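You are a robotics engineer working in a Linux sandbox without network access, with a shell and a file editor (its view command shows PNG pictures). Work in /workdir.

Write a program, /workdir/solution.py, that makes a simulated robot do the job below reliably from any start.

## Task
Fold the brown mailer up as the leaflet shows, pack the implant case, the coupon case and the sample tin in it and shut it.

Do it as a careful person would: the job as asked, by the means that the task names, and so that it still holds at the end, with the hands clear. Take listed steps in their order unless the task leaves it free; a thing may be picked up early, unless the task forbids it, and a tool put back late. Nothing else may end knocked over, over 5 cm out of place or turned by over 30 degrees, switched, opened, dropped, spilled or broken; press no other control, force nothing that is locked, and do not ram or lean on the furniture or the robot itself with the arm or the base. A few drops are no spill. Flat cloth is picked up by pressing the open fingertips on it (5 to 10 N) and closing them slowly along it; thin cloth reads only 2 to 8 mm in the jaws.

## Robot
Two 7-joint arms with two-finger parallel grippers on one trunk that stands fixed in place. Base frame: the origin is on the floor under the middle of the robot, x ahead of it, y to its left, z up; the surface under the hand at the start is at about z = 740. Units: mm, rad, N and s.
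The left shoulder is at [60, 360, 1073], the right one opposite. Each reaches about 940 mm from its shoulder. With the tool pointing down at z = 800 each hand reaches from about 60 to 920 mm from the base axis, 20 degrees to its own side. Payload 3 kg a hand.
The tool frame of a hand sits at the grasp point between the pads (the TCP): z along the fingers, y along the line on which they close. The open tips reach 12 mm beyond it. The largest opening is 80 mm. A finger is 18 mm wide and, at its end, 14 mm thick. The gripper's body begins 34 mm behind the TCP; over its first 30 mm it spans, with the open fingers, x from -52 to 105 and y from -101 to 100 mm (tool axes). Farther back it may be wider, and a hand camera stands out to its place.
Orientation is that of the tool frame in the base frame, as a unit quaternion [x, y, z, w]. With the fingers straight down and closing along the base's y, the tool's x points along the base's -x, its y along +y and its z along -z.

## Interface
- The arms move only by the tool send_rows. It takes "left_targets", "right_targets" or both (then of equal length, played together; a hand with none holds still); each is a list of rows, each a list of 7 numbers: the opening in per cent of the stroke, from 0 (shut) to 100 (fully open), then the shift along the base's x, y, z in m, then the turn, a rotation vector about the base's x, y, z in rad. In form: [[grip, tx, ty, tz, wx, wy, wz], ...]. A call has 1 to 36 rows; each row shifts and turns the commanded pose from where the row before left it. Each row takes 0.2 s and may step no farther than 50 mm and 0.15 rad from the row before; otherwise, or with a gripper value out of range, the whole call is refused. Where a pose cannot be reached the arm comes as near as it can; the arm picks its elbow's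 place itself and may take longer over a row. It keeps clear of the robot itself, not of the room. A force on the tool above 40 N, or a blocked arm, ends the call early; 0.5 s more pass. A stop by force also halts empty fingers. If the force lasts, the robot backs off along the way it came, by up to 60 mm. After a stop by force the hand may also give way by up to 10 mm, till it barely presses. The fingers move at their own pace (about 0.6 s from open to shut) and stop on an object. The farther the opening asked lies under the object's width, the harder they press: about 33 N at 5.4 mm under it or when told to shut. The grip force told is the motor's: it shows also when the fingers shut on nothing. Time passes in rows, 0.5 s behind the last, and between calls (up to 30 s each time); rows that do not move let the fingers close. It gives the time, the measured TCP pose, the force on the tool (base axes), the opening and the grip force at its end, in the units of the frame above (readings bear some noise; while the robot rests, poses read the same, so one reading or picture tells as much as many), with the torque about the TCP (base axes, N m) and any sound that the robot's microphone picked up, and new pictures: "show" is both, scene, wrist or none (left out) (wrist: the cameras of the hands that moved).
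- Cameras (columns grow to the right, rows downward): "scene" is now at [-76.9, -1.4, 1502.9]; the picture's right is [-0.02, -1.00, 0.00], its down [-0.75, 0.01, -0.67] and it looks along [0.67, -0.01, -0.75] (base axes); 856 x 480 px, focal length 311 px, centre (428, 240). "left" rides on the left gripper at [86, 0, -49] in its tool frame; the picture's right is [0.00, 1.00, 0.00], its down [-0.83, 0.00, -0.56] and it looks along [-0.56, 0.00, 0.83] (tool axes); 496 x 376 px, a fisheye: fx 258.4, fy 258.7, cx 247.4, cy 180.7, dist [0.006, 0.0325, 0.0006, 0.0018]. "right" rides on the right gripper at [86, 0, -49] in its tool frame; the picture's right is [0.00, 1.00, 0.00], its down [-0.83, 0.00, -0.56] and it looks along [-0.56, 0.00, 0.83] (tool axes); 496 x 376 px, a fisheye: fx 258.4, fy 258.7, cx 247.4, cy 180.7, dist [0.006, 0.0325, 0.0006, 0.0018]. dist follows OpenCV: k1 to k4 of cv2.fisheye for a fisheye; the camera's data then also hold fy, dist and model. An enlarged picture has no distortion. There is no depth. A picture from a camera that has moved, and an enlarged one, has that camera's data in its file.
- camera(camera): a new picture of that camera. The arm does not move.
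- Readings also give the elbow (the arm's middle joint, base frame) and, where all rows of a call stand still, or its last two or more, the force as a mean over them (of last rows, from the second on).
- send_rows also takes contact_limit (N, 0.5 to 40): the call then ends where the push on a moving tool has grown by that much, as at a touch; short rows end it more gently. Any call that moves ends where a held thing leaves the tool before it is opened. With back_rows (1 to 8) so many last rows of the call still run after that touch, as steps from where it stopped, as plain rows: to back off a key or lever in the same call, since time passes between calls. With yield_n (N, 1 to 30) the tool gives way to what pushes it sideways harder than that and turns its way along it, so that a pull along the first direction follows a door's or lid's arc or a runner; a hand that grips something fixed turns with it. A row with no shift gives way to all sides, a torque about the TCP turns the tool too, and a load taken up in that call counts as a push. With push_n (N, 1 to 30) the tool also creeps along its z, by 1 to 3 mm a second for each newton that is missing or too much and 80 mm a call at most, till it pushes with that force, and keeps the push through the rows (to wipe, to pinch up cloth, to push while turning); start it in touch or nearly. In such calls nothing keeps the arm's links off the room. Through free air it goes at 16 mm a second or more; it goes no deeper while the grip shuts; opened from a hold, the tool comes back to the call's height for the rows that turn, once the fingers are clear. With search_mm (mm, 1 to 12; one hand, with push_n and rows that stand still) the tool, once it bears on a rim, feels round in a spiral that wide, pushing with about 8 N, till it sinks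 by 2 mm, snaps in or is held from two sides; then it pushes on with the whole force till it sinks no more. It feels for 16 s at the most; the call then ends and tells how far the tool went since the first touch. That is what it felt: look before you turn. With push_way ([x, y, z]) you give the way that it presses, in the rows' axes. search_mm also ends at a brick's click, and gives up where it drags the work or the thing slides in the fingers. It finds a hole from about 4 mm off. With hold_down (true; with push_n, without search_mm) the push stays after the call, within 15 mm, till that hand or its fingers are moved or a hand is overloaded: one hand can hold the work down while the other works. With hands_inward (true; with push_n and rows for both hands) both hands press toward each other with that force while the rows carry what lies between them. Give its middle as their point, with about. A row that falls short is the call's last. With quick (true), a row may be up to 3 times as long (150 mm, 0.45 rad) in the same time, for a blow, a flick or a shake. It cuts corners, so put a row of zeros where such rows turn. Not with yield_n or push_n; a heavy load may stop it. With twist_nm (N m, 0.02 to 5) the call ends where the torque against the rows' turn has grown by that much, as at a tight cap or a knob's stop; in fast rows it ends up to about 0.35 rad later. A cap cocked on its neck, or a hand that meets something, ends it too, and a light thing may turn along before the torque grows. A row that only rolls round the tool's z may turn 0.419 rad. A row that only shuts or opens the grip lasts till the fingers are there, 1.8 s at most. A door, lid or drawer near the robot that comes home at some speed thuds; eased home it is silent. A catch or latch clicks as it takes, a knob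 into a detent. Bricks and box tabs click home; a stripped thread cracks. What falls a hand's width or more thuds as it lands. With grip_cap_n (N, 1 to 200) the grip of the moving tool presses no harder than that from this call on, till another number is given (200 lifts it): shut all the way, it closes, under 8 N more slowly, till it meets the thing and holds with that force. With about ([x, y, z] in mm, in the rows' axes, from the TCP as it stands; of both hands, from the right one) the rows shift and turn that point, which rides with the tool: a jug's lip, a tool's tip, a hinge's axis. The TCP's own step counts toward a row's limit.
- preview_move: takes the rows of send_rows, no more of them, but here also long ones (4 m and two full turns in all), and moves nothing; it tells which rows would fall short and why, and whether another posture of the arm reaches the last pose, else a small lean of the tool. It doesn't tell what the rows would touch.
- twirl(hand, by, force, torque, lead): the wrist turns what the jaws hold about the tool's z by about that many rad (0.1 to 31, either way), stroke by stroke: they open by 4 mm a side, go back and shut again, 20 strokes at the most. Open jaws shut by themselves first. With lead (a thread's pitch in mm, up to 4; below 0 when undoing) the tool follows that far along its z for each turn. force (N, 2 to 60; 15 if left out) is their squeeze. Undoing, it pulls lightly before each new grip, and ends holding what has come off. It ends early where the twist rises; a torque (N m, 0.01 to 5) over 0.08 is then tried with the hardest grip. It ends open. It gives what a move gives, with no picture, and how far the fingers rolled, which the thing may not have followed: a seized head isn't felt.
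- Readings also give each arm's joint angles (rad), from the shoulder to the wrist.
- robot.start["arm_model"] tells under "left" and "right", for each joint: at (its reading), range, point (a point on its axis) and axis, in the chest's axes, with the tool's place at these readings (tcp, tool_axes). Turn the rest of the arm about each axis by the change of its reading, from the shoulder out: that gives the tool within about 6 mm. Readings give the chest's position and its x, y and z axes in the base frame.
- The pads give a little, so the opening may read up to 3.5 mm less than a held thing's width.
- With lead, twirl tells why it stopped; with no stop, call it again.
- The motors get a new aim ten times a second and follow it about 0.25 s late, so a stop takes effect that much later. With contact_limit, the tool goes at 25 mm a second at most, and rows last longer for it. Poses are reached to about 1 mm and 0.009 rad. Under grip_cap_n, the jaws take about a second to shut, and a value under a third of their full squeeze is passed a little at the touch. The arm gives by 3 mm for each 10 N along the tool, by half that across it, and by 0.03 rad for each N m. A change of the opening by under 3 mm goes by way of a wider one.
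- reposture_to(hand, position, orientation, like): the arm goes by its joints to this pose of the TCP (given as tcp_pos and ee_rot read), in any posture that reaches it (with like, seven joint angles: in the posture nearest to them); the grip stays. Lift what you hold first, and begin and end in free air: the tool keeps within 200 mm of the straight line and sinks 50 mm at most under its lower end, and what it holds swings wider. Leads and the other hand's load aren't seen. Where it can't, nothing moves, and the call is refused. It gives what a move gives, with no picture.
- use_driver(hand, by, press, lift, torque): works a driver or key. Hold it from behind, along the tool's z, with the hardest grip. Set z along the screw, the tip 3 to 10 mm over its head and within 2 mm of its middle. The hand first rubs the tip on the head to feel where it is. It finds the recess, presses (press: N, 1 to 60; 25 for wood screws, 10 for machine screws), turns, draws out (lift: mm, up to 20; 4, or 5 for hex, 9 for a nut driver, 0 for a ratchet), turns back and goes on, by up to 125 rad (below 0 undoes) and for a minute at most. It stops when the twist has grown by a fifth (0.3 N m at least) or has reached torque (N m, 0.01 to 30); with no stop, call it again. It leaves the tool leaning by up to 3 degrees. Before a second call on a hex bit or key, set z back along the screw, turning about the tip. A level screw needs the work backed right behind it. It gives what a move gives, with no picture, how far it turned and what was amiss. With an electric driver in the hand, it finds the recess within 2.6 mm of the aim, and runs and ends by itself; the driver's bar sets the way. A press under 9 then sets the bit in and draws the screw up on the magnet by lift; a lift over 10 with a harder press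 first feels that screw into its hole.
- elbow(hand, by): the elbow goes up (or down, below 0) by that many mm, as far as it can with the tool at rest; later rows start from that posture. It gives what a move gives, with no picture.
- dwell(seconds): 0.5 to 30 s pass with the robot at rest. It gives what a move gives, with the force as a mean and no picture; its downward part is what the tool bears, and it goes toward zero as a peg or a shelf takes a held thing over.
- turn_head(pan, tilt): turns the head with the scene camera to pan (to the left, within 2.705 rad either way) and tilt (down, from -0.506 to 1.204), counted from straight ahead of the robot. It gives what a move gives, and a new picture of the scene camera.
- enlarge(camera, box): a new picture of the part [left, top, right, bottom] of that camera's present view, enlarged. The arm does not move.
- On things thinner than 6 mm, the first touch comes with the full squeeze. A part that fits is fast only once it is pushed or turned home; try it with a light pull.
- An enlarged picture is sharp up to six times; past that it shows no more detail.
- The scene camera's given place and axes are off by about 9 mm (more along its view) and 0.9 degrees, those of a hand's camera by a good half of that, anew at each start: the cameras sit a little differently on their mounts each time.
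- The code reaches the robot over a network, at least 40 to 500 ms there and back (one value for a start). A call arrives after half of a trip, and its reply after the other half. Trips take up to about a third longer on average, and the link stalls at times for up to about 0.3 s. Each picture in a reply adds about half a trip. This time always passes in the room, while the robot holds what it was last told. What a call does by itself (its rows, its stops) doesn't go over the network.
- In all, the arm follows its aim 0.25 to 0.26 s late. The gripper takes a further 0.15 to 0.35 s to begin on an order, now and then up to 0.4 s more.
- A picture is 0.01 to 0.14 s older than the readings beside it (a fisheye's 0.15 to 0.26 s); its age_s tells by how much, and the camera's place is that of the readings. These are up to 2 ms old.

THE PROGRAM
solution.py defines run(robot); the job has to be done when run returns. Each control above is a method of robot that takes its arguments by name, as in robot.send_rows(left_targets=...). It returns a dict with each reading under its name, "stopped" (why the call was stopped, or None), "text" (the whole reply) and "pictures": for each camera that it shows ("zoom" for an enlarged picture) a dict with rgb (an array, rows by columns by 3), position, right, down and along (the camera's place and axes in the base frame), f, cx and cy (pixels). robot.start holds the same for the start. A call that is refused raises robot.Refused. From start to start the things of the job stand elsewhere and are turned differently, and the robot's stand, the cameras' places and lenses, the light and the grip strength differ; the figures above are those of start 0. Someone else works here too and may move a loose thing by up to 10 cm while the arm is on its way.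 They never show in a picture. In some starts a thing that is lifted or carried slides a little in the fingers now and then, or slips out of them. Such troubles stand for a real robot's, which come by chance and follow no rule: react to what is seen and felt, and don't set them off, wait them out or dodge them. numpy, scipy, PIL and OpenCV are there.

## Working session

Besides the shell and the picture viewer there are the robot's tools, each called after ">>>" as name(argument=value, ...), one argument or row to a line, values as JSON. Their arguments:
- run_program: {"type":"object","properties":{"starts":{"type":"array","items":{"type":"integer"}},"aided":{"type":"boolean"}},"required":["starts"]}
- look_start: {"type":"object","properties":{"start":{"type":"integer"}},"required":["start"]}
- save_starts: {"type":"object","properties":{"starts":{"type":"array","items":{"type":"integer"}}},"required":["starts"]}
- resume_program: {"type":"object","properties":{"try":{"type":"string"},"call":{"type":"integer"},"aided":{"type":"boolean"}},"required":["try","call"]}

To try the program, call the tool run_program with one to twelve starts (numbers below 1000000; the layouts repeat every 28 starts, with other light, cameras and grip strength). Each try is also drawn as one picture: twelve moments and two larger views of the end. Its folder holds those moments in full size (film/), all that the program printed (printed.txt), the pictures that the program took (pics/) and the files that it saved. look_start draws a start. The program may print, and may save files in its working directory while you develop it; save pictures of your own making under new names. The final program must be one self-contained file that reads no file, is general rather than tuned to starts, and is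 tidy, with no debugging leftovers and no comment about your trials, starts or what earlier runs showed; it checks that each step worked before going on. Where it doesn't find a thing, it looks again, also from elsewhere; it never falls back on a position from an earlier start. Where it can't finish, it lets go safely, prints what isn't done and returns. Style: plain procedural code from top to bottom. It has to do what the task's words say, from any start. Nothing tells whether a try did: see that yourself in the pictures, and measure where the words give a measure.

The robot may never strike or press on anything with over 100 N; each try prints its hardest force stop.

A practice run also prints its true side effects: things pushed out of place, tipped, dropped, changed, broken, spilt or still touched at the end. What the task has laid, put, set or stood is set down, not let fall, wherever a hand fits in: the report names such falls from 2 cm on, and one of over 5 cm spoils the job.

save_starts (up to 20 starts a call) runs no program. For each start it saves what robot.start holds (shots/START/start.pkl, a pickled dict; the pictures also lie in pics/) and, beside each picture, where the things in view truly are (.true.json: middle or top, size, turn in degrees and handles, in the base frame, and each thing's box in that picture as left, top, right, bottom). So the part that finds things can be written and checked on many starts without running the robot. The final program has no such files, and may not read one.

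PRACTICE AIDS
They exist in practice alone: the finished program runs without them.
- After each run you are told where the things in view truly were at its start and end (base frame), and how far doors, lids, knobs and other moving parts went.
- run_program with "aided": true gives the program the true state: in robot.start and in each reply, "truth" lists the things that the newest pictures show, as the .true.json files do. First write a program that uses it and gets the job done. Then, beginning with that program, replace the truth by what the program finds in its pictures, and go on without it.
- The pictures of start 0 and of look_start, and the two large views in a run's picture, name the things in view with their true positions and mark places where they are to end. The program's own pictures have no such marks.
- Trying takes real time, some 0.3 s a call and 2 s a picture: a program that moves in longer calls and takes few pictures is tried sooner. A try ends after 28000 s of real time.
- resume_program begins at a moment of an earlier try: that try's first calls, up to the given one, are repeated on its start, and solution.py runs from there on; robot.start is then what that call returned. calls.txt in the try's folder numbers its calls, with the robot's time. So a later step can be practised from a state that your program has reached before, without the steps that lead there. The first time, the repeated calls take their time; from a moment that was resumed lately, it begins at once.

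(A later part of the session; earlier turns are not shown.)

```bash
cd /workdir; sed -n 1,300p src/d_steps.py
```

```text
# ---------------------------------------------------------------- the flat blank

def measure_room():
    rest_both()
    S['scene'] = take('scene', call('turn_head', pan=0, tilt=0.9))
    find_blank(S['scene'])
    pictures = calibrate()
    S['edge'] = find_edge([pictures[0], pictures[2]])
    survey()
    for name in ITEMS:
        if name not in S['items']:
            locate(name)


def box_place():
    return vec(BOX['x'], BOX['y'], BOX['yaw'])


def edge_place():
    """Where the blank lies with its front wall partly over the table's edge."""
    return vec(S['edge'] + 75, np.interp(S['edge'], (280, 400), (-10, 50)), -90)


def work_place():
    """Where both hands reach the mailer well."""
    return vec(max(490, S['edge'] + 90), 0, -90)


def ground_needed(*places):
    """The ground that the card and the fingers beside it cover on the way through these places."""
    flat = card_points({'x': 0, 'y': 0, 'yaw': 0})[::3]
    flat = np.vstack([flat, block((-170, 170), (-95, 95), (0,)), block((-270, 270), (-10, 10), (0,)),
                      block((-200, 200), range(-100, 181, 40), (0,))])
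    return np.vstack([spin('z', yaw).apply(flat) + (x, y, 0) for start, end in zip(places, places[1:])
                      for x, y, yaw in np.linspace(start, end, 12)])


def corner_finger(hand, place, way, gap, height):
    """The shut fingers in the corner between an ear and a side wall of a blank at this place."""
    s, turn = SIDE[hand], spin('z', place[2])
    point = vec(*place[:2], TABLE + TIP + height) + turn.apply([s * (146.4 + gap), -s * way * (66.5 + gap), 0])
    return pose(point, turn * spin('z', -90 - 90 * s) * DOWN, 0)


def push_blank(goal):
    """Push the blank along the table with a fingertip in two opposite corners, until one rides up on it."""
    place, way = box_place(), 1 if BOX['yaw'] > goal[2] else -1
    heights = dict.fromkeys(SIDE, 1.6)

    def skim(places, gap):
        play({hand: paced(4, *(corner_finger(hand, p, way, gap, heights[hand]) for p in places)) for hand in SIDE})
        for hand in SIDE:
            heights[hand] += 0.5 * (1.1 - tip_height(hand))
        return not any(force(hand)[2] > 2.5 and tip_height(hand) > 2.2 for hand in SIDE)

    play({hand: travel(hand, corner_finger(hand, place, way, 8, 9)) for hand in SIDE})
    gripping = all(skim([place], gap) for gap in (8, 8, 8, 2, 2))
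    for _ in range(4):
        error = goal - box_place()
        if not gripping or np.all(np.abs(error) < (4, 12, 2.5)):
            break
        count = int(max(np.linalg.norm(error[:2]) / 4, abs(error[2]) / 1.5)) + 1
        for steps in np.array_split(np.full((count, 3), error / count), (count + 11) // 12):
            gripping = skim(place + steps.cumsum(0), 2)
            place = place + steps.sum(0)
            BOX.update(zip(('x', 'y', 'yaw'), box_place() + steps.sum(0)))
            if not gripping:
                break
        else:
            look()
    play({hand: [corner_finger(hand, place, way, gap, z) for gap, z in ((2, 4), (3, 8), (4, 14))] for hand in SIDE})


def slide_to_edge():
    for _ in range(5):
        rest_both()
        look()
        if np.all(np.abs(edge_place() - box_place()) < (7, 25, 4)):
            return
        make_room(ground_needed(box_place(), edge_place(), work_place()))
        push_blank(edge_place())
    raise Trouble("the blank is not at the table's edge")


def start_back_wall():
    """Tip the blank over the table's edge, get a finger under its far end and bend the back crease."""
    if BOX['back'] + BOX['lid'] > 12:
        return
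    slide_to_edge()
    u, brink = -25, in_box(vec(S['edge'], BOX['y'], TABLE))[1]
    lever = brink + 111

    def presser(lean, tilt, above=0):
        point = (u, brink - lever * cos(tilt), 3 + above - lever * sin(tilt))
        return opened(pad_at(point, tool(0, 0, -lean), (0, -1), 0, 108), 80)

    def lifter(point, lean, depth):
        return pad_at(point, tool(180, 0, lean), (0, 1), depth)

    play({'left': travel('left', lifter((u, 290, 12), 12, 0)), 'right': travel('right', presser(16, 0, 7))})
    move('right', [presser(16, tilt) for tilt in (-4, 0, 3, 6, 9, 12, 14)])
    move('left', paced(2.5, lifter((u, 273, 12), 12, 0)))
    move('right', [presser(*step) for step in ((12, 13), (8, 10), (5, 7), (2, 3), (0, 0), (-1.5, -3))])
    hold_down('right', 20, touching=True)
    S['holds']['right'] = 'front edge'
    radius, first = np.hypot(225.7, 30.1), np.degrees(np.arctan2(30.1, 225.7))

    def rim(angle, extra=0):
        reach = radius - min(4, (angle - first) / 4) + extra
        return vec(u, 51.5 + reach * cos(angle), 1.5 + reach * sin(angle))

    move('left', [lifter(rim(angle), 12, 20) for angle in np.arange(first + 2, 30, 2.5)]
         + [lifter(rim(angle), 12 * (65 - angle) / 35, 20) for angle in range(30, 66, 5)])
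    move('left', paced(15, lifter(rim(45) + (0, 8, 0), 0, 20), lifter(rim(30) + (0, 12, 10), 0, 0),
                       lifter(rim(30) + (0, 12, 80), 0, 0)))
    rest('left')
    look({'back': 16, 'lid': 4})
    require(BOX['back'] + BOX['lid'] > 12, 'the back wall has not begun to rise')


# ---------------------------------------------------------------- the front and back walls

def pin_flap(hand, u, newtons, lean):
    """Hold the mailer down by the side flap that lies flat under this hand."""
    if S['holds'][hand] != ('flap', u):
        spot = tips_at((SIDE[hand] * u, 0, 8), side_tool(hand, lean), 60)
        move(hand, travel(hand, shifted(spot, z=22)) + paced(10, spot))
        hold_down(hand, newtons)
        S['holds'][hand] = ('flap', u)
        rest(OTHER[hand])
        look()


def fold_front_wall():
    """Raise the front wall by its overhanging edge and press it far enough over to make it stand."""
    pin_flap('right', 154, 25, 22)

    def pad(angle, radius, depth, off=0):
        point = vec(48, -51.5 - radius * cos(angle) - off * sin(angle), 1.5 + radius * sin(angle) - off * cos(angle))
        return pad_at(point, tool(180, np.interp(angle, (6, 48), (-6, -14)), -22), (0, -1), depth)

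    move('left', travel('left', shifted(pad(0, 83, 22), z=30), 110) + paced(8, pad(0, 81, 22), pad(0, 71, 22)))
    move('left', [pad(angle, 71 - min(3, angle / 12), 22) for angle in range(3, 43, 3)])
    move('left', [pad(angle, 69, 20) for angle in range(48, 111, 6)] + [pad(angle, 54, 0, 1.5) for angle in range(114, 145, 6)])
    for angle in range(148, 171, 2):
        move('left', [pad(angle, 54, 0, 1.5)] * 2)
        pressed = np.linalg.norm(force('left')) > 18.5
        if pressed:
            break
    clear = shifted(pad(85, 54, 0, 1.5), z=22)
    move('left', [pad(back, 54, 0, 1.5) for back in range(angle - 10, 80, -10)] + paced(25, clear, shifted(clear, u=-110, z=30)))
    rest('left')
    look({'front': 86})
    require(pressed and BOX['front'] > 70, 'the front wall does not stand')


def raise_back_wall():
    """Swing the back wall and the lid up by the tuck flap's edge, until a hand can get astride the lid."""
    def pad(angle, radius):
        point = (15, 51.5 + radius * cos(angle), 1.5 + radius * sin(angle))
        return pad_at(point, tool(180, -5, 12 * min(1, (90 - angle) / 40)), (0, 1), np.interp(angle, (50, 100), (24, 34)))

    pin_flap('right', 154, 25, 22)
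    for top in (102, 116, 126):
        _, v, z = on_panel('tuck', 0, 282, BOX) - (0, 51.5, 1.5)
        first, radius = np.degrees(np.arctan2(z, v)), np.hypot(v, z)
        move('left', travel('left', pad(first, radius + 14), 40))
        move('left', [pad(first, radius + 8), pad(first, radius + 3)]
             + [pad(angle, radius + 0.5 - min(3, (angle - first) / 5)) for angle in np.arange(first + 3, top + 1, 4)])
        move('left', [pad(angle, 229) for angle in range(top - 6, 44, -7)] + [pad(44, 245)])
        rest('left')
        look({'back': BOX['back'] + 15, 'lid': BOX['lid'] + 3})
        if clearance(lid_corner(BOX['back'], BOX['lid'])) > 14:
            return
    raise Trouble('the back wall has not risen')


def astride(angles, point, azimuth, flip, opening=None):
    """A hand in the lid's plane, its fingertips at a point of the flat blank, its wrist toward an azimuth."""
    rotation, shift = frames(angles)['lid']
    along, closing = -vec(cos(azimuth), sin(azimuth), 0), vec(0, 0, flip)
    axes = Rot.from_matrix(rotation @ np.c_[np.cross(closing, along), closing, along])
    return tips_at(rotation @ point + shift, heading() * axes, opening)


def lid_corner(back, lid):
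    return astride({'back': back, 'lid': lid}, vec(-75.6, 197.1, 1.5), 140, -1)


def pinch_lid():
    corner = lid_corner(BOX['back'], BOX['lid'])
    move('left', travel('left', opened(drawn_back(corner, 110), 80)) + paced(20, corner))
    grip('left', 0, 5)
    require(1.5 < width('left') < 5, 'the lid is not in the fingers')


def release_lid():
    grip('left', 48)
    move('left', paced(20, drawn_back(here('left'), 100)))


def fold_back_wall():
    """Fold the back wall well over, with the lid bent away from it so that its weight is off the wall."""
    pin_flap('right', 154, 25, 22)
    pinch_lid()
    stops = np.array([(BOX['back'], BOX['lid']), (58, -26), (75, -48), (110, -80),
                      (135, -100), (144, -106), (87, -60)])
    for start, end in zip(stops, stops[1:]):
        count = int(np.abs(end - start).max() / 3.5) + 3
        move('left', [lid_corner(*angles) for angles in np.linspace(start, end, count)[1:]])
    release_lid()
    rest('left')
    look({'back': 60, 'lid': -50})
    require(BOX['back'] > 50 and BOX['lid'] < -38, 'the back wall does not stand')


def over_front(hand, u, outer, inner, height=38, opening=None):
    """The jaws across the front wall, with the pads at these two values of v."""
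    return tips_at((SIDE[hand] * u, (outer + inner) / 2, height), side_tool(hand), inner - outer if opening is None else opening)


def pinch_front(hand, u=62, height=38):
    """Hold the mailer by its front wall."""
    if S['holds'][hand] != ('front', u):
        move(hand, travel(hand, over_front(hand, u, -80, -25, 90)) + paced(20, over_front(hand, u, -80, -25, height)))
        move(hand, [over_front(hand, u, -53, -50, height, opening) for opening in (32, 16, 0, 0, 0, 0)])
        require(1.5 < width(hand) < 5, 'the front wall is not in the fingers')
        S['holds'][hand] = ('front', u)


def slide_to_work_place():
    goal = work_place()
    make_room(ground_needed(box_place(), goal))
    pinch_front('left', 35, 45)
    rest('right')
    BOX.update(zip(('x', 'y', 'yaw'), goal))
    move('left', paced(8, over_front('left', 35, -53, -50, 45, 0)))
    rest('left')
    look()
    require(np.all(np.abs(goal - box_place()) < (15, 15, 5)), 'the mailer is not at its place')


# ---------------------------------------------------------------- the ears

def ear_fingers(hand, end, u, v, stop, height):
    """The outer finger at (u, v) sweeps an ear, while the inner one at v = stop props its wall."""
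    s, angle = SIDE[hand], np.degrees(np.arcsin((v - stop) / 94))
    return tips_at((s * (u - 47 * cos(angle)), end * (v + stop) / 2, height), tool(-90 + s * end * angle), 80)


EAR_SWEEP = [(131, 80, 48, 36), (128, 60, 48, 38), (124, 38, 48, 38), (110, 22, 48, 38), (92, 20, 46, 38), (78, 28, 44, 38)]
EAR_RETREAT = [(84, 24, 38, 40), (104, 16, 34, 44), (124, 20, 30, 50)]


def sweep_ear(hand, end, stops):
    path = [ear_fingers(hand, end, *stop) for stop in stops]
    retreat = [ear_fingers(hand, end, *stop) for stop in EAR_RETREAT]
    move(hand, travel(hand, shifted(path[0], z=80)) + paced(20, path[0]))
    move(hand, paced(6, *path[1:]))
    move(hand, paced(10, *retreat) + paced(20, shifted(retreat[-1], z=76)))


def fold_back_ear(hand):
    pin_flap(OTHER[hand], 195, 20, 6)
    sweep_ear(hand, 1, [(162, 101, 39, 50), (162, 101, 66, 34), (134, 101, 66, 34), *EAR_SWEEP, (69, 38, 44, 38)])
    rest(hand)
    look({f'{hand} back ear': 71, 'back': 56})
    require(BOX[f'{hand} back ear'] > 50, f'the {hand} back ear is not folded in')


def fold_front_ear(hand):
    """Sweep the ear in, then pinch it flat against the front wall so that it stays square."""
    pin_flap(OTHER[hand], 195, 20, 6)
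    sweep_ear(hand, -1, [(131, 97, 30, 36), (131, 92, 42, 36), *EAR_SWEEP])
    move(hand, paced(20, over_front(hand, 122, -82, -28, 130), over_front(hand, 122, -82, -28)))
    move(hand, paced(6, over_front(hand, 62, -82, -28)))
    move(hand, [over_front(hand, 62, -55 - 27 * k, -48 + 20 * k) for k in (0.8, 0.6, 0.4, 0.2, 0.1)]
         + [over_front(hand, 62, -53, -46, opening=0)] * 4)
    caught = 4.2 < width(hand) < 12
    move(hand, [over_front(hand, 62, -53.5, v) for v in (-44, -44, -40, -32, -24, -16, -8, 0, 8, 8)]
         + paced(20, over_front(hand, 62, -62, 8), over_front(hand, 62, -62, 8, 130)))
    rest(hand)
    look({f'{hand} front ear': 97})
    require(caught, f'the {hand} front ear is not folded in')


# ---------------------------------------------------------------- the side walls

def start_side_wall(hand):
    """Tilt the mailer by its front wall, get a finger under the side flap's end and swing the flap up."""
    s, holder = SIDE[hand], OTHER[hand]
    rest(hand)
    if S['holds'][holder] != ('front', 62):
        rest(holder)
        look()
    make_room([world(s * u, 0, 0) for u in range(200, 271, 10)])
    pinch_front(holder)
    held = here(holder)

    def tilted(angle):
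```

```bash
cd /workdir; sed -n 300,520p src/d_steps.py; cat src/e_run.py; cat src/hook.py; cat mk.py; cat lg; cat sm; cat vp.py; cat dev/x3.py
```

```text
    def tilted(angle):
        return swung(held, (-s * 93.5, 0, 0), (0, -s, 0), angle)

    def pad(angle, radius, opening=80):
        point = (s * (93.5 + radius * cos(angle)), 0, 1.5 + radius * sin(angle))
        return pad_at(point, tool(-90, s * 15 * min(1, (90 - angle) / 40)), (s, 0), 22, opening)

    move(hand, travel(hand, shifted(pad(16, 165), z=110)))
    move(holder, [tilted(angle) for angle in (2, 4, 6, 8, 10)])
    move(hand, paced(20, pad(16, 165)))
    move(hand, paced(4, pad(18, 152), pad(20, 146)))
    play({hand: [pad(angle, 145) for angle in np.linspace(22, 40, 8)], holder: [tilted(angle) for angle in np.linspace(9, 0, 8)]})
    move(hand, [pad(angle, 143, opening) for angle, opening in np.linspace((44, 76), (85, 30), 10)])
    move(hand, [pad(angle, 143, 30) for angle in np.linspace(80, 36, 7)])
    rest(hand)
    look({f'{hand} wall': 35})
    require(BOX[f'{hand} wall'] > 25, f'the {hand} wall has not begun to rise')


def across_side(hand, inner, height, span, v, lean):
    """The jaws across a side wall, the inner pad at u = inner."""
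    return tips_at((SIDE[hand] * (inner + span / 2), v, height), tool(-90, 0, lean), span)


def stand_side_wall(hand, v, lean):
    """Push the side flap upright with the inner finger's back."""
    def at(angle):
        return across_side(hand, 109.5 + 145 * cos(angle), 145 * sin(angle) - 16.5, 46, v, lean)

    first = BOX[f'{hand} wall'] - 8
    later = [at(92), across_side(hand, 50, 70, 46, v, lean)]
    move(hand, travel(hand, shifted(at(first), z=75), later=later) + paced(20, at(first)))
    move(hand, [at(angle) for angle in np.linspace(first, 92, 17)])


def roll_side_wall(hand, v, lean):
    """Bend the flap over the ears and stroke its end down inside the mailer."""
    def over(angle, radius):
        return across_side(hand, 104 - radius * sin(angle) + 5 * cos(angle), 70 + radius * cos(angle) + 4 * sin(angle), 46, v, lean)

    def down(angle, radius):
        inner = 86.7 - radius * cos(angle) - 1.5 * sin(angle)
        return across_side(hand, inner, 70.5 - radius * sin(angle) + 1.5 * cos(angle), 95.5 - inner, v, lean)

    move(hand, [over(angle, 55) for angle in range(5, 46, 7)] + [over(angle, 52) for angle in range(50, 91, 8)])
    move(hand, [down(angle, 36) for angle in range(0, 41, 8)] + [down(angle, 44) for angle in range(46, 65, 6)])
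    ease(OTHER[hand], 2)


def latch_side_wall(hand, v, lean):
    """Squeeze the two layers together on the rise, then drag the inner one down till its tab clicks home."""
    def jaws(height, span, opening=None):
        return opened(across_side(hand, 95.2 - span, height, span, v, lean), opening or span)

    clicked = False
    for extra in (0, 2, 4):
        move(hand, [jaws(z + extra, span) for z, span in ((30, 29), (30, 26), (31, 23), (32, 20), (33.5, 17), (35, 14), (36.5, 11))]
             + [jaws(z + extra, 9, 7) for z in (38, 39, 40, 40, 40)])
        for z in (34, 30, 26, 22, 19) if width(hand) < 10.5 else ():
            clicked = 'click' in move(hand, [jaws(z + extra, 9, 7)] * 3)['text']
            if clicked or force(hand)[2] > 24:
                break
        move(hand, [jaws(32 + extra, 9, 7)] * 2 + [jaws(32 + extra, 29)] * 3)
        if clicked:
            break
    move(hand, lifted(hand, 110))
    return clicked


def latched(hand):
    return {f'{hand} wall': 90, f'{hand} strip': 81, f'{hand} inner wall': 99, f'{hand} front ear': 90, f'{hand} back ear': 90}


def back_ear_grip(back):
    point = on_panel('right back ear', 121, 101.5, {'back': back, 'right back ear': 90})
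    return pose(world(*point), tool(-90, 0, 96 - back))


def lock_left_wall():
    """The right hand holds the back wall up by its ear while the left hand rolls the left wall over."""
    pinch_front('left')
    ear = back_ear_grip(BOX['back'])
    move('right', travel('right', opened(shifted(ear, u=6, z=75), 48)) + paced(15, shifted(ear, u=6)))
    move('right', paced(3, opened(ear, 16)) + [opened(ear, 0)] * 4)
    require(1.5 < width('right') < 5, 'the back ear is not in the fingers')
    move('right', [back_ear_grip(back) for back in np.linspace(BOX['back'], 68, 12)])
    S['holds']['right'] = 'back ear'
    rest('left')
    hold_down('right', 8, touching=True)
    look({'back': 66, 'right back ear': 89})
    stand_side_wall('left', -28, -10)
    held = here('right')
    move('right', [swung(held, (0, 51.5, 1.5), (1, 0, 0), angle) for angle in np.linspace(2, 23, 8)])
    hold_down('right', 12, touching=True)
    roll_side_wall('left', -28, -10)
    clicked = latch_side_wall('left', -31, -6)
    rest_both()
    look({**latched('left'), 'back': 88, 'right back ear': 80})
    require(clicked and BOX['left wall'] > 80, 'the left wall is not locked')


def press_top(hand, newtons, u, lean):
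    spot = tips_at((SIDE[hand] * u, 0, 80), side_tool(hand, lean), 48)
    move(hand, travel(hand, shifted(spot, z=20)) + paced(10, spot))
    hold_down(hand, newtons)
    S['holds'][hand] = 'top'


def lock_right_wall():
    press_top('left', 10, 84, 28)
    stand_side_wall('right', 0, 0)
    roll_side_wall('right', 0, 0)
    clicked = latch_side_wall('right', 0, 0)
    rest_both()
    look(latched('right'))
    require(clicked and BOX['right wall'] > 80, 'the right wall is not locked')


def seat_side_wall(hand):
    """Press the wall's top flat, which drives the tab fully into its slot."""
    press_top(hand, 20, 80, 0)
    height = tip_height(hand)
    rest(hand)
    look({f'{hand} strip': 94, f'{hand} inner wall': 85})
    require(68 < height < 74, f'the {hand} wall is not seated')


# ---------------------------------------------------------------- packing and shutting

def pack(name, u, floor):
    """Put a thing into the mailer at u, on a floor of this height, as low as the hand's body allows."""
    rest_both()
    look()
    hand = pick(name)
    rotation, height = tool(-90), max(27.5, floor + ITEMS[name][2] - GRIP_DEPTH - 1)
    carry_low(name, world(SIDE[hand] * 270, 4, 0), BOX['yaw'] + 90)
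    carry(name, paced(25, tips_at((SIDE[hand] * 215, 4, 100), rotation), tips_at((u, 4, 100), rotation)))
    carry(name, paced(15, tips_at((u, 4, height + 12), rotation)))
    set_down(hand, tips_at((u, 4, height), rotation), 10)
    picture = hand_view(hand, lifted(hand, 130) + paced(20, tips_at((u, 45, 150), rotation)))
    place = find_item(picture, name, world(0, 0, 0)[:2], 130, floor)
    rest(hand)
    require(place is not None and np.all(np.abs(in_box(vec(*place[:2], 0))[:2]) < (70, 35)), f'the {name} is not in the mailer')
    S['packed'].append(name)


def lid_at(elevation):
    return {'back': 87, 'lid': elevation - 87}


def beside_wing(hand, u, ahead, span=56, opening=None):
    """The jaws astride the upright lid from the side, the front pad this far ahead of the lid's middle."""
    s = SIDE[hand]
    return astride(lid_at(90), vec(s * u, 180.5, 1.5 + ahead - span / 2), 90 - s * 75, -s, span if opening is None else opening)


def pinch_wing(hand, opening):
    """Stroke a wing forward and inward and press it toward the lid."""
    move(hand, travel(hand, beside_wing(hand, 175, -34)) + paced(20, beside_wing(hand, 120, -34)))
    span = max(opening, 6)
    move(hand, [beside_wing(hand, 82 + 40 * cos(angle), 40 * sin(angle) - 14) for angle in range(-20, 91, 8)]
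         + [beside_wing(hand, u, 26) for u in (78, 73, 68, 63, 58)]
         + [beside_wing(hand, 58, 1.5 + w / 2, w) for w in (48, 36, 24, 16)]
         + [beside_wing(hand, 58, span - 1.5, span, opening)] * 4)


def release_wing(hand):
    move(hand, [beside_wing(hand, 58, 4.5, 6, 50)] * 2 + [beside_wing(hand, 58, 26, 50)] * 2
         + [beside_wing(hand, u, 28, 50) for u in (66, 76, 90, 110, 140, 170)])


def round_tuck(elevation, fold, lean, depth):
    """One fingertip on the bent tuck flap, depth from its crease, and the other pad behind the lid."""
    angles = {**lid_at(elevation), 'tuck': fold}
    front, crease = on_panel('tuck', -5, 220 + depth, angles, 0), on_panel('lid', -5, 220, angles, 0)
    closing = vec(0, cos(lean), sin(lean))
    span = np.linalg.solve(np.c_[closing[1:], (cos(elevation), sin(elevation))], (crease - front)[1:])[0] + 1
    return tips_at(front + closing * span / 2, tool(180, 0, -lean), span)


def bend_tuck():
    crease = on_panel('lid', -5, 220, lid_at(90))

    def behind(fold):
        point = crease + 44 * vec(0, cos(90 + fold), sin(90 + fold))
        return tips_at(point + (0, 22 + 14 * np.clip((95 - fold) / 15, 0, 1), 0), tool(180), 44)

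    move('left', travel('left', shifted(behind(-25), z=50)) + paced(20, behind(-25)))
    move('left', [behind(fold) for fold in range(-15, 100, 8)] + [round_tuck(90, fold, 0, 44) for fold in (105, 112, 118, 122, 122)])


def on_lid(elevation, lean):
    return opened(pad_at(on_panel('lid', -5, 186, lid_at(elevation), 0), tool(180, 0, -lean), (0, 1), 0, 46), 48)


def shut_lid():
    """Stand the lid up, fold its wings and its tuck flap, and guide all three into the mailer."""
    rest_both()
    look()
    pinch_lid()
    move('left', [lid_corner(*angles) for angles in np.linspace((BOX['back'], BOX['lid']), (87, 3), 16)])
    S['holds']['left'] = 'lid'
    pinch_wing('right', 0)
    require(4 < width('right') < 9, 'the right wing is not folded')
    S['holds'].update(left=None, right='lid')
    release_lid()
    pinch_wing('left', 11)
    release_wing('left')
    bend_tuck()
    release_wing('right')
    rest('right')
    move('left', [round_tuck(e, 122 - 10 * (e - 90) / 55, (e - 90) / 3, 44 - 0.8 * max(0, e - 138)) for e in range(94, 151, 4)])
    move('left', [on_lid(elevation, min(19, 173 - elevation)) for elevation in range(153, 178, 3)])
    move('left', [on_lid(180, -4), on_lid(182, -4)])
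    rest('left')
    look({'lid': 91, 'tuck': 89, 'left wing': 90, 'right wing': 100})
    require(BOX['lid'] > 80, 'the lid is not shut')


# ---------------------------------------------------------------- the job

def back_off():
    """After a step that failed: set down what is carried, take the hands away and measure the mailer."""
    hand, S['carrying'] = S['carrying'], None
    if hand and width(hand) > 30:
        set_down(hand, shifted(here(hand), z=6 - tip_height(hand)), 10)
    rest_both(keep=(('flap', 154), ('flap', 195)))
    if 'edge' in S:
        look()


def attempt(task, step, *arguments):
    """Do a step, and try it again if it does not work."""
    S['task'] = task
    for tries_left in (2, 1, 0):
        try:
            return step(*arguments)
        except (Trouble, S['robot'].Refused) as trouble:
            print(f'Trying to {task}: {trouble}.')
            back_off()
            require(tries_left, str(trouble))


def run(robot):
    S.clear()
    S.update(robot=robot, reply=robot.start, aim={}, carrying=None, items={}, packed=[], holds=dict.fromkeys(SIDE),
             mount={camera: np.zeros(6) for camera in ('scene', *SIDE)})
    BOX.update(dict.fromkeys(FOLDS, 0), x=500, y=0, yaw=-90)
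    S['opening'] = {hand: min(80, width(hand)) for hand in SIDE}
    read_arm_models(robot.start)
    for hand in SIDE:
        take_aim_from_readings(hand)
    try:
        attempt('find the blank and the things', measure_room)
        attempt("slide the blank to the table's edge", slide_to_edge)
        attempt('start the back crease', start_back_wall)
        attempt('fold the front wall', fold_front_wall)
        attempt('raise the back wall', raise_back_wall)
        attempt('fold the back wall', fold_back_wall)
        attempt('slide the mailer in from the edge', slide_to_work_place)
        for hand in SIDE:
            attempt(f'fold the {hand} back ear', fold_back_ear, hand)
            attempt(f'fold the {hand} front ear', fold_front_ear, hand)
        for hand in SIDE:
            attempt(f'start the {hand} wall', start_side_wall, hand)
        attempt('lock the left wall', lock_left_wall)
        attempt('lock the right wall', lock_right_wall)
        for hand in SIDE:
            attempt(f'seat the {hand} wall', seat_side_wall, hand)
        attempt('pack the implant case', pack, 'implant case', -24, 3)
        attempt('pack the coupon case', pack, 'coupon case', 29, 3)
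        attempt('pack the sample tin', pack, 'sample tin', -18, 21)
        attempt('shut the lid', shut_lid)
        print('The mailer is folded, packed and shut.')
    except (Trouble, robot.Refused) as trouble:
        print(f"Not done: I could not {S['task']} ({trouble}), nor do the steps after it.")
        try:
            rest_both()
        except (Trouble, robot.Refused):
            print('A hand could not be taken clear.')


# ======== development hook (not part of the final program)
import pickle, base64, time, copy, traceback
np.set_printoptions(precision=1, suppress=True, linewidth=220)
D = {'n': 0, 'truth': {}, 'k': 0}
NAMES = {'front wall': 'front', 'back wall': 'back', 'lid': 'lid', 'tuck flap': 'tuck'}
for _s in SIDE:
    NAMES.update({_s + ' front ear': _s + ' front ear', _s + ' back ear': _s + ' back ear', _s + ' outer wall': _s + ' wall', _s + ' wall top': _s + ' strip', _s + ' inner wall': _s + ' inner wall', _s + ' lid wing': _s + ' wing'})
def short(k):
    return {'front': 'F', 'back': 'B', 'lid': 'Lid', 'tuck': 'T'}.get(k) or (k if ' ' not in k else {'front ear': 'eF', 'back ear': 'eB', 'wall': 'o', 'strip': 't', 'inner wall': 'i', 'wing': 'w'}[k.split(' ', 1)[1]] + k[0].upper())
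def true_box(T):
    out = {}
    for t in T:
        if t['name'] == 'brown mailer': out.update(x=t['centre'][0], y=t['centre'][1], yaw=t['yaw'], tilt=t['tilt'], z=t['centre'][2])
        elif 'now' in t: out[NAMES[t['name'].replace('brown mailer ', '')]] = t['now']
    return out
def hands():
    if not BOX: return ''
    return ' '.join('|%s %s F%s w%.1f' % (h[0], in_box(measured(h)[0] + measured(h)[1].apply([0, 0, TIP])), force(h), width(h)) for h in SIDE)
def log(*a):
    open('log.txt', 'a').write(' '.join(map(str, a)) + '\n')
_call = call
def call(control, **kw):
    D['n'] += 1
    try: r = _call(control, **kw)
    except S['robot'].Refused as e: log('#%d' % D['n'], control, 'REFUSED', str(e)[:200]); D['n'] -= 0; raise
    import sys
    f = sys._getframe(1)
    while f.f_code.co_name in ('play', 'move', 'grip', 'travel', 'push_down', 'hold_down', 'ease', 'close_up', 'call', 'hand_view', 'carry', 'skim', 'try_move'): f = f.f_back
    extra = [l[:150] for l in r['text'].split('\n') if not any(l.startswith(k) for k in ('clock', 'left_', 'right_', 'chest', 'head pan', 'left joints', 'right joints', 'stops so far'))]
    log('#%d t=%.0f %s:%d %s' % (D['n'], S['reply']['clock'], f.f_code.co_name, f.f_lineno, '' if control == 'send_rows' else control[:6]), hands() if control != 'enlarge' else '', *(['>', extra] if extra and control != 'enlarge' else []))
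    if control != 'enlarge' and 'arm' in S:
        open('joints.txt', 'a').write('#%d %s room %.0f L %s R %s\n' % (D['n'], f.f_code.co_name, room_between('left', vec(*reading('left', 'joint angles'))), *(np.degrees(reading(h, 'joint angles')).round().astype(int).tolist() for h in SIDE)))
    if r.get('pictures'):
        D['truth'] = r.get('truth', [])
        pics = {k: dict(p, rgb=cv2.imencode('.png', p['rgb'])[1]) for k, p in r['pictures'].items()}
        pickle.dump({'pics': pics, 'reply': {k: v for k, v in S['reply'].items() if k != 'pictures'}, 'truth': D['truth'], 'BOX': dict(BOX), 'mount': S['mount'], 'arm': S['arm'], 'who': f.f_code.co_name, 'look': D.get('look'), 'edge': S.get('edge')}, open('view_%03d.pkl' % D['n'], 'wb'))
    return r
def compare(tag=''):
    T = true_box(D['truth'])
    if 'x' not in T: log('    ', tag, 'seen', {short(k): round(float(v), 1) for k, v in BOX.items() if v}); return
    e = in_box(vec(T['x'], T['y'], TABLE))
    log('    ', tag, 'at %.0f %.0f %.0f err u%.1f v%.1f yaw%.1f' % (BOX['x'], BOX['y'], BOX['yaw'], e[0], e[1], T['yaw'] - BOX['yaw']), 'tilt%s' % T['tilt'] if T['tilt'] else '',
        ' '.join('%s=%.0f/%.0f' % (short(k), T[k], BOX[k]) for k in FOLDS if k in T and (abs(T[k]) > 2.5 or abs(BOX[k]) > 2.5)))
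_fit_card = fit_card
def fit_card(*a):
    out = _fit_card(*a); D['share'] = out[1], out[2][3]; return out
_look = look
def look(*a, **k):
    D['look'] = a
    try: return _look(*a, **k)
    finally: compare('share %.2f/%d' % D.get('share', (0, 0))); D['look'] = None
def spy(tag=''):
    close_up(card_points(BOX), 60); T = true_box(D['truth'])
    log('     SPY', tag, ' '.join('%s=%.0f' % (short(k), T[k]) for k in FOLDS if abs(T.get(k, 0)) > 2.5), *([in_box(vec(T['x'], T['y'], T['z'])), 'yaw', T['yaw'], 'tilt', T['tilt']] if 'x' in T else []))
def checkpoint(k, task):
    state = {'S': {a: v for a, v in S.items() if a not in ('robot', 'reply', 'survey')}, 'BOX': dict(BOX), 'n': D['n'], 'task': task}
    if 'scene' in S: state['S']['scene'] = dict(S['scene'], rgb=S['scene']['rgb'].shape)
    state['S']['aim'] = {h: (p, R.as_quat()) for h, (p, R) in S['aim'].items()}
    pickle.dump(state, open('state_%02d.pkl' % k, 'wb')); log('== step', k, task, 'call', D['n'], 'real %.0f' % (time.time() - D['t0']))
def restore(blob):
    state = pickle.loads(base64.b64decode(blob)); S.update(state['S']); BOX.update(state['BOX']); D['n'] = state['n']
    S['scene']['rgb'] = np.zeros(S['scene']['rgb'], np.uint8)
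    S['aim'] = {h: (p, Rot.from_quat(q)) for h, (p, q) in S['aim'].items()}
D['t0'] = time.time()
_attempt, _read_arm_models, _find_item, _require = attempt, read_arm_models, find_item, require
def read_arm_models(start):
    if 'blob' not in D: _read_arm_models(start)
def require(c, text):
    if not c: log('  !!', text)
    _require(c, text)
def find_item(picture, name, *a):
    r = _find_item(picture, name, *a); t = [t for t in D['truth'] if t['name'] == name]
    log('     item', name, r, *([t[0]['centre'], t[0]['yaw'], t[0]['tilt']] if t else []))
    return r
def attempt(task, step, *a):
    D['k'] += 1
    if D['k'] < D.get('from', 0): return
    if D['k'] == D.get('from'): restore(D['blob'])
    checkpoint(D['k'], task)
    if D['k'] > D['stop']: S['task'] = task; raise Trouble('dev stop')
    try: return _attempt(task, step, *a)
    except (Trouble, S['robot'].Refused): raise
    except Exception: log(traceback.format_exc()); raise
"""python3 - < mk.py reads its words from mk.args:  final | hook [stop=N] | resume RUN N [stop=N] [extra=file]"""
import glob,base64,sys,os
a=os.environ.get('A','hook').split(); kw=dict(w.split('=') for w in a if '=' in w); a=[w for w in a if '=' not in w]
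src=''.join(open(f).read() for f in sorted(glob.glob('/workdir/src/[a-e]_*.py')))
if a[0]!='final':
    src+=open('/workdir/src/hook.py').read()
    src+="D['stop']=%d\n"%int(kw.get('stop',99))
    if a[0]=='resume':
        f=glob.glob(f'/workdir/runs/{a[1]}*/state_{int(a[2]):02d}.pkl')[0]
        import pickle; st=pickle.load(open(f,'rb')); print(f.split('/')[-2],'call',st['n'],st['task'])
        src+="D['from']=%d\nD['blob']=%r\n"%(int(a[2]),base64.b64encode(open(f,'rb').read()))
    if 'extra' in kw: src+=open(kw['extra']).read()
compile(src,'s','exec'); open('/workdir/solution.py','w').write(src)
#!/bin/sh
# lg RUN FROM TO : part of a log
sed -n "/^== step $2 /,/^== step ${3:-99} /p" runs/$1*/log.txt | grep -v -e ' enlarg *$' -e ' rest:' -e ' let_go:' | grep -v -P ' rise:[^>]*$' | grep -v -P ' repost [^>]*$' | sed -e 's/ t=[0-9]*//' -e 's/  */ /g' -e 's/\[ /[/g' -e 's/\.0\b//g' -e 's/hand out of reach, approached as far as the arm can//' | cut -c1-${W:-200}
#!/bin/sh
# sm RUN [FROM] : summary of a log
for d in runs/$1*; do echo "#### $d"; sed -n "/^== step ${2:-1} /,\$p" $d/log.txt | grep -e '^== step' -e share -e '!!' -e REFUSED -e stopped -e 'out of reach' | sed -e 's/ t=[0-9]*//' -e 's/  */ /g' -e 's/|l .* > / > /' -e 's/real [0-9]*//' | cut -c1-${W:-230}; done
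"""helpers to load saved views offline"""
import sys,pickle,glob,importlib.util,cv2,numpy as np
src=''.join(open(f).read() for f in sorted(glob.glob('/workdir/src/[a-e]_*.py')))+open('/workdir/src/hook.py').read()
exec(compile(src,'sol','exec'),globals())
def log(*a): print(*a)
def load(f):
    v=pickle.load(open(f,'rb')); S.update(reply=v['reply'],mount=v['mount'],arm=v['arm'],edge=v.get('edge')); BOX.clear(); BOX.update(v['BOX']); D['truth']=v['truth']
    k=list(v['pics'])[0]; p=dict(v['pics'][k],camera='scene' if k=='zoom' else k); p['rgb']=cv2.imdecode(p['rgb'],1)
    return p,v
def views(run): return sorted(glob.glob(f'/workdir/runs/{run}*/view_*.pkl'))
def sheet(ims,cols,scale=1):
    h=max(i.shape[0] for i in ims); w=max(i.shape[1] for i in ims); W=np.zeros((h*((len(ims)+cols-1)//cols),w*cols,3),np.uint8)
    for k,i in enumerate(ims): W[h*(k//cols):h*(k//cols)+i.shape[0],w*(k%cols):w*(k%cols)+i.shape[1]]=i
    cv2.imwrite('/workdir/pics/m.png',cv2.resize(W,None,fx=scale,fy=scale,interpolation=cv2.INTER_AREA)[...,::-1])
def overlay(p,box=None):
    im=p['rgb'].copy(); m=hidden(p); im[m]=im[m]*0.6
    for x,y in card_pixels(p,box or BOX):
        if 0<=x<im.shape[1]-1 and 0<=y<im.shape[0]-1: im[int(round(y)),int(round(x))]=(255,0,0)
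    return im
def spy2(tag):
    close_up(card_points(BOX), 60); out=[]
    for t in D['truth']:
        if 'now' in t and any(k in t['name'] for k in ('lid','tuck','front wall','back wall')): out.append('%s=%.1f(z%d)'%(short(NAMES[t['name'].replace('brown mailer ','')]),t['now'],t['centre'][2]))
    log('   SPY',tag,*out); print(tag,*out)
_shut=shut_lid
def shut_lid():
    try: _shut()
    except Trouble as e: print(e)
    spy2('shut')
    spot=tips_at((0,-20,95),tool(180),30)
    move('left',travel('left',spot)); move('left',paced(3,shifted(spot,z=-22)))
    push_down('left',6); call('dwell',seconds=12); log(hands())
    ease('left'); move('left',paced(1,shifted(here('left'),z=14))); rest('left'); spy2('dwell, slow lift')
    call('dwell',seconds=20); spy2('later')
    spot=tips_at((0,0,100),tool(180),80)
    move('left',travel('left',spot)); move('left',paced(3,shifted(spot,z=-27)))
    push_down('left',15); log(hands())
    ease('left'); move('left',paced(1,shifted(here('left'),z=14))); rest('left'); spy2('15 N')
```

```bash
cd /workdir; ls runs | tail -30; ls runs/098_start12 | head -80; cat runs/098_start12/printed.txt
```

```text
## context 8: d_steps/e_run written. ./mk hook [stop=N] | ./mk resume RUN STEP [stop=N] | ./mk final
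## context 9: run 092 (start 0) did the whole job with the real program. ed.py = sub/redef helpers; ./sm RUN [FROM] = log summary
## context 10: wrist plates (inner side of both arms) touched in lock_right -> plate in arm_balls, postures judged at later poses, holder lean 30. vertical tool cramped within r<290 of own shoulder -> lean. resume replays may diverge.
091_start1
091_start13
092_start0
093_start1
093_start10
093_start2
093_start3
093_start4
093_start6
094_start13
095_start1
095_start10
095_start3
095_start4
096_start3
097_start10
098_start10
098_start11
098_start12
098_start13
098_start2
098_start3
098_start4
098_start5
098_start6
098_start7
098_start8
098_start9
099_start12
100_start0
calls.txt
film
film.png
joints.txt
log.txt
pics
printed.txt
solution.py
state_01.pkl
state_02.pkl
state_03.pkl
state_04.pkl
state_05.pkl
state_06.pkl
state_07.pkl
state_08.pkl
state_09.pkl
state_10.pkl
state_11.pkl
state_12.pkl
state_13.pkl
state_14.pkl
state_15.pkl
state_16.pkl
state_17.pkl
state_18.pkl
state_19.pkl
state_20.pkl
state_21.pkl
view_003.pkl
view_005.pkl
view_007.pkl
view_010.pkl
view_012.pkl
view_013.pkl
view_014.pkl
view_015.pkl
view_016.pkl
view_019.pkl
view_021.pkl
view_032.pkl
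view_033.pkl
view_036.pkl
view_038.pkl
view_049.pkl
view_050.pkl
view_053.pkl
view_055.pkl
view_057.pkl
view_068.pkl
view_081.pkl
view_083.pkl
view_095.pkl
view_096.pkl
view_108.pkl
view_116.pkl
view_133.pkl
view_140.pkl
view_154.pkl
view_155.pkl
view_168.pkl
view_173.pkl
view_180.pkl
view_191.pkl
view_201.pkl
view_208.pkl
view_219.pkl
view_224.pkl
view_225.pkl
view_240.pkl
view_245.pkl
view_246.pkl
view_261.pkl
view_271.pkl
view_294.pkl
view_320.pkl
view_330.pkl
view_340.pkl
view_341.pkl
view_342.pkl
The mailer is folded, packed and shut.
```

View /workdir/runs/098_start12/film.png

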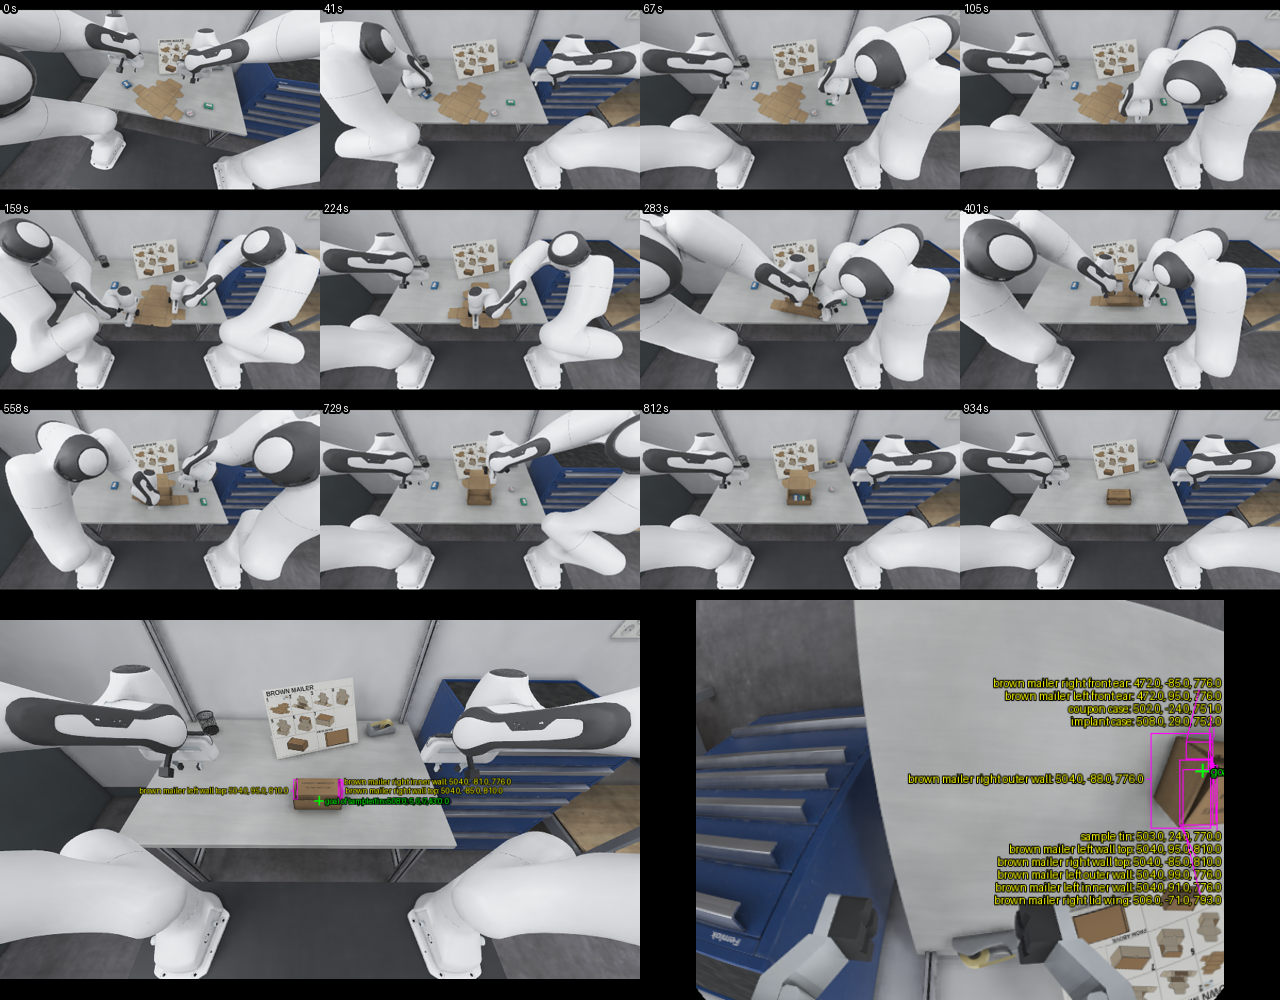

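```bash
cd /workdir; ls pics | head -50; ls runs/098_start12/film; W=170 ./lg 098_start12 21
```

```text
m.png
00_0s.png
01_41s.png
02_67s.png
03_105s.png
04_159s.png
05_224s.png
06_283s.png
07_401s.png
08_558s.png
09_729s.png
10_812s.png
11_934s.png
== step 21 shut the lid call 394 real 849
 share 0.78/365 at 502 3 -89 err u-0.3 v-1.4 yaw0.1 eFL=89/82 eBL=89/83 oL=90/90 tL=95/94 iL=85/85 eFR=89/81 oR=90/90 tR=94/94 iR=85/85
#397 pinch_lid:1182 |l [-75.4 124.6 112.1] F[-0.1 0.1 0.2] w79.8 |r [401.5 -78.2 247.3] F[-0.3 0.4 1. ] w60.5
#398 pinch_lid:1183 |l [-75.2 124.3 113.2] F[0.1 -1.4 2.5] w2.5 |r [401.6 -78.2 247.3] F[-0. -0.6 0.5] w60.5
#399 shut_lid:1490 |l [-75.8 55.1 151.3] F[-0. -0.6 15. ] w2.5 |r [401.7 -78.5 247.4] F[0.5 0.1 -0.3] w60.5
#401 pinch_wing:1448 |l [-75.9 55.2 151.2] F[1.3 -0.4 16.1] w2.5 |r [120.5 117.7 131.2] F[-0.2 0.2 -0.9] w56.3
#402 pinch_wing:1450 |l [-76.5 56.1 151. ] F[-0.7 0.6 15.7] w2.5 |r [59.4 53.4 130.8] F[1.9 -0.6 -0.2] w5.2
#403 release_lid:1188 |l [-76.9 55.8 151.1] F[-0.4 -0.9 -0.3] w48 |r [58.6 53.9 130.6] F[-0.3 0. 0.8] w4.7
#404 release_lid:1189 |l [-151.5 54.3 211.3] F[0.5 -0.2 -0.4] w48 |r [58.6 53.8 130.6] F[2.2 -0. 0.5] w4.7
#407 pinch_wing:1448 |l [-120.7 117.8 130.5] F[-1. -0.1 0.1] w55.7 |r [58.5 53.7 130.6] F[-1.4 0.5 -0.2] w4.6
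#408 pinch_wing:1450 |l [-58.7 52.2 130.4] F[-1.9 2.4 -0.4] w9.9 |r [58.4 53.3 130.6] F[-0.2 -2.7 -0.4] w4.8
#409 release_wing:1457 |l [-170.8 51.7 129.5] F[-0.8 0.7 -0.2] w49.6 |r [58.6 53.9 130.7] F[1. 0.8 -0.2] w4.6
#412 bend_tuck:1477 |l [-4.8 109.4 209.5] F[1.2 -0.2 0.6] w44.1 |r [58.6 53.7 130.6] F[-0.1 -1.3 -0.6] w4.6
#413 bend_tuck:1478 |l [-5.1 37.7 149.5] F[-1.7 0.1 4. ] w41.4 |r [58.8 53.7 130.5] F[1.3 -1.2 -0.5] w4.7
#414 release_wing:1457 |l [-5.2 37.1 148.8] F[-0.9 -0.5 3.1] w41.4 |r [169.9 51. 130.7] F[-0.3 0. -0.2] w49.4
#417 shut_lid:1501 |l [-5.4 -16.7 95.4] F[1.2 -1.1 2.3] w46 |r [401.7 -78.3 247.5] F[0.8 0.3 -0.1] w49.4
#418 shut_lid:1502 |l [-4.8 -33.1 78.1] F[-0.5 -0.2 2.5] w48.2 |r [401.7 -78.3 247.5] F[0.2 0.1 -0.2] w49.4
#419 shut_lid:1503 |l [-5. -33.5 72.8] F[-0.5 0. 3.1] w48.2 |r [401.7 -78.3 247.5] F[-0.4 -0.5 -0.2] w49.4
 share 0.95/213 at 505 5 -90 err u-0.4 v-0.9 yaw-0.3 eFL=89/81 eBL=89/83 wL=90/90 oL=90/90 tL=94/94 iL=85/85 eFR=89/82 wR=103/100 oR=90/90 tR=94/94 iR=86/85
```

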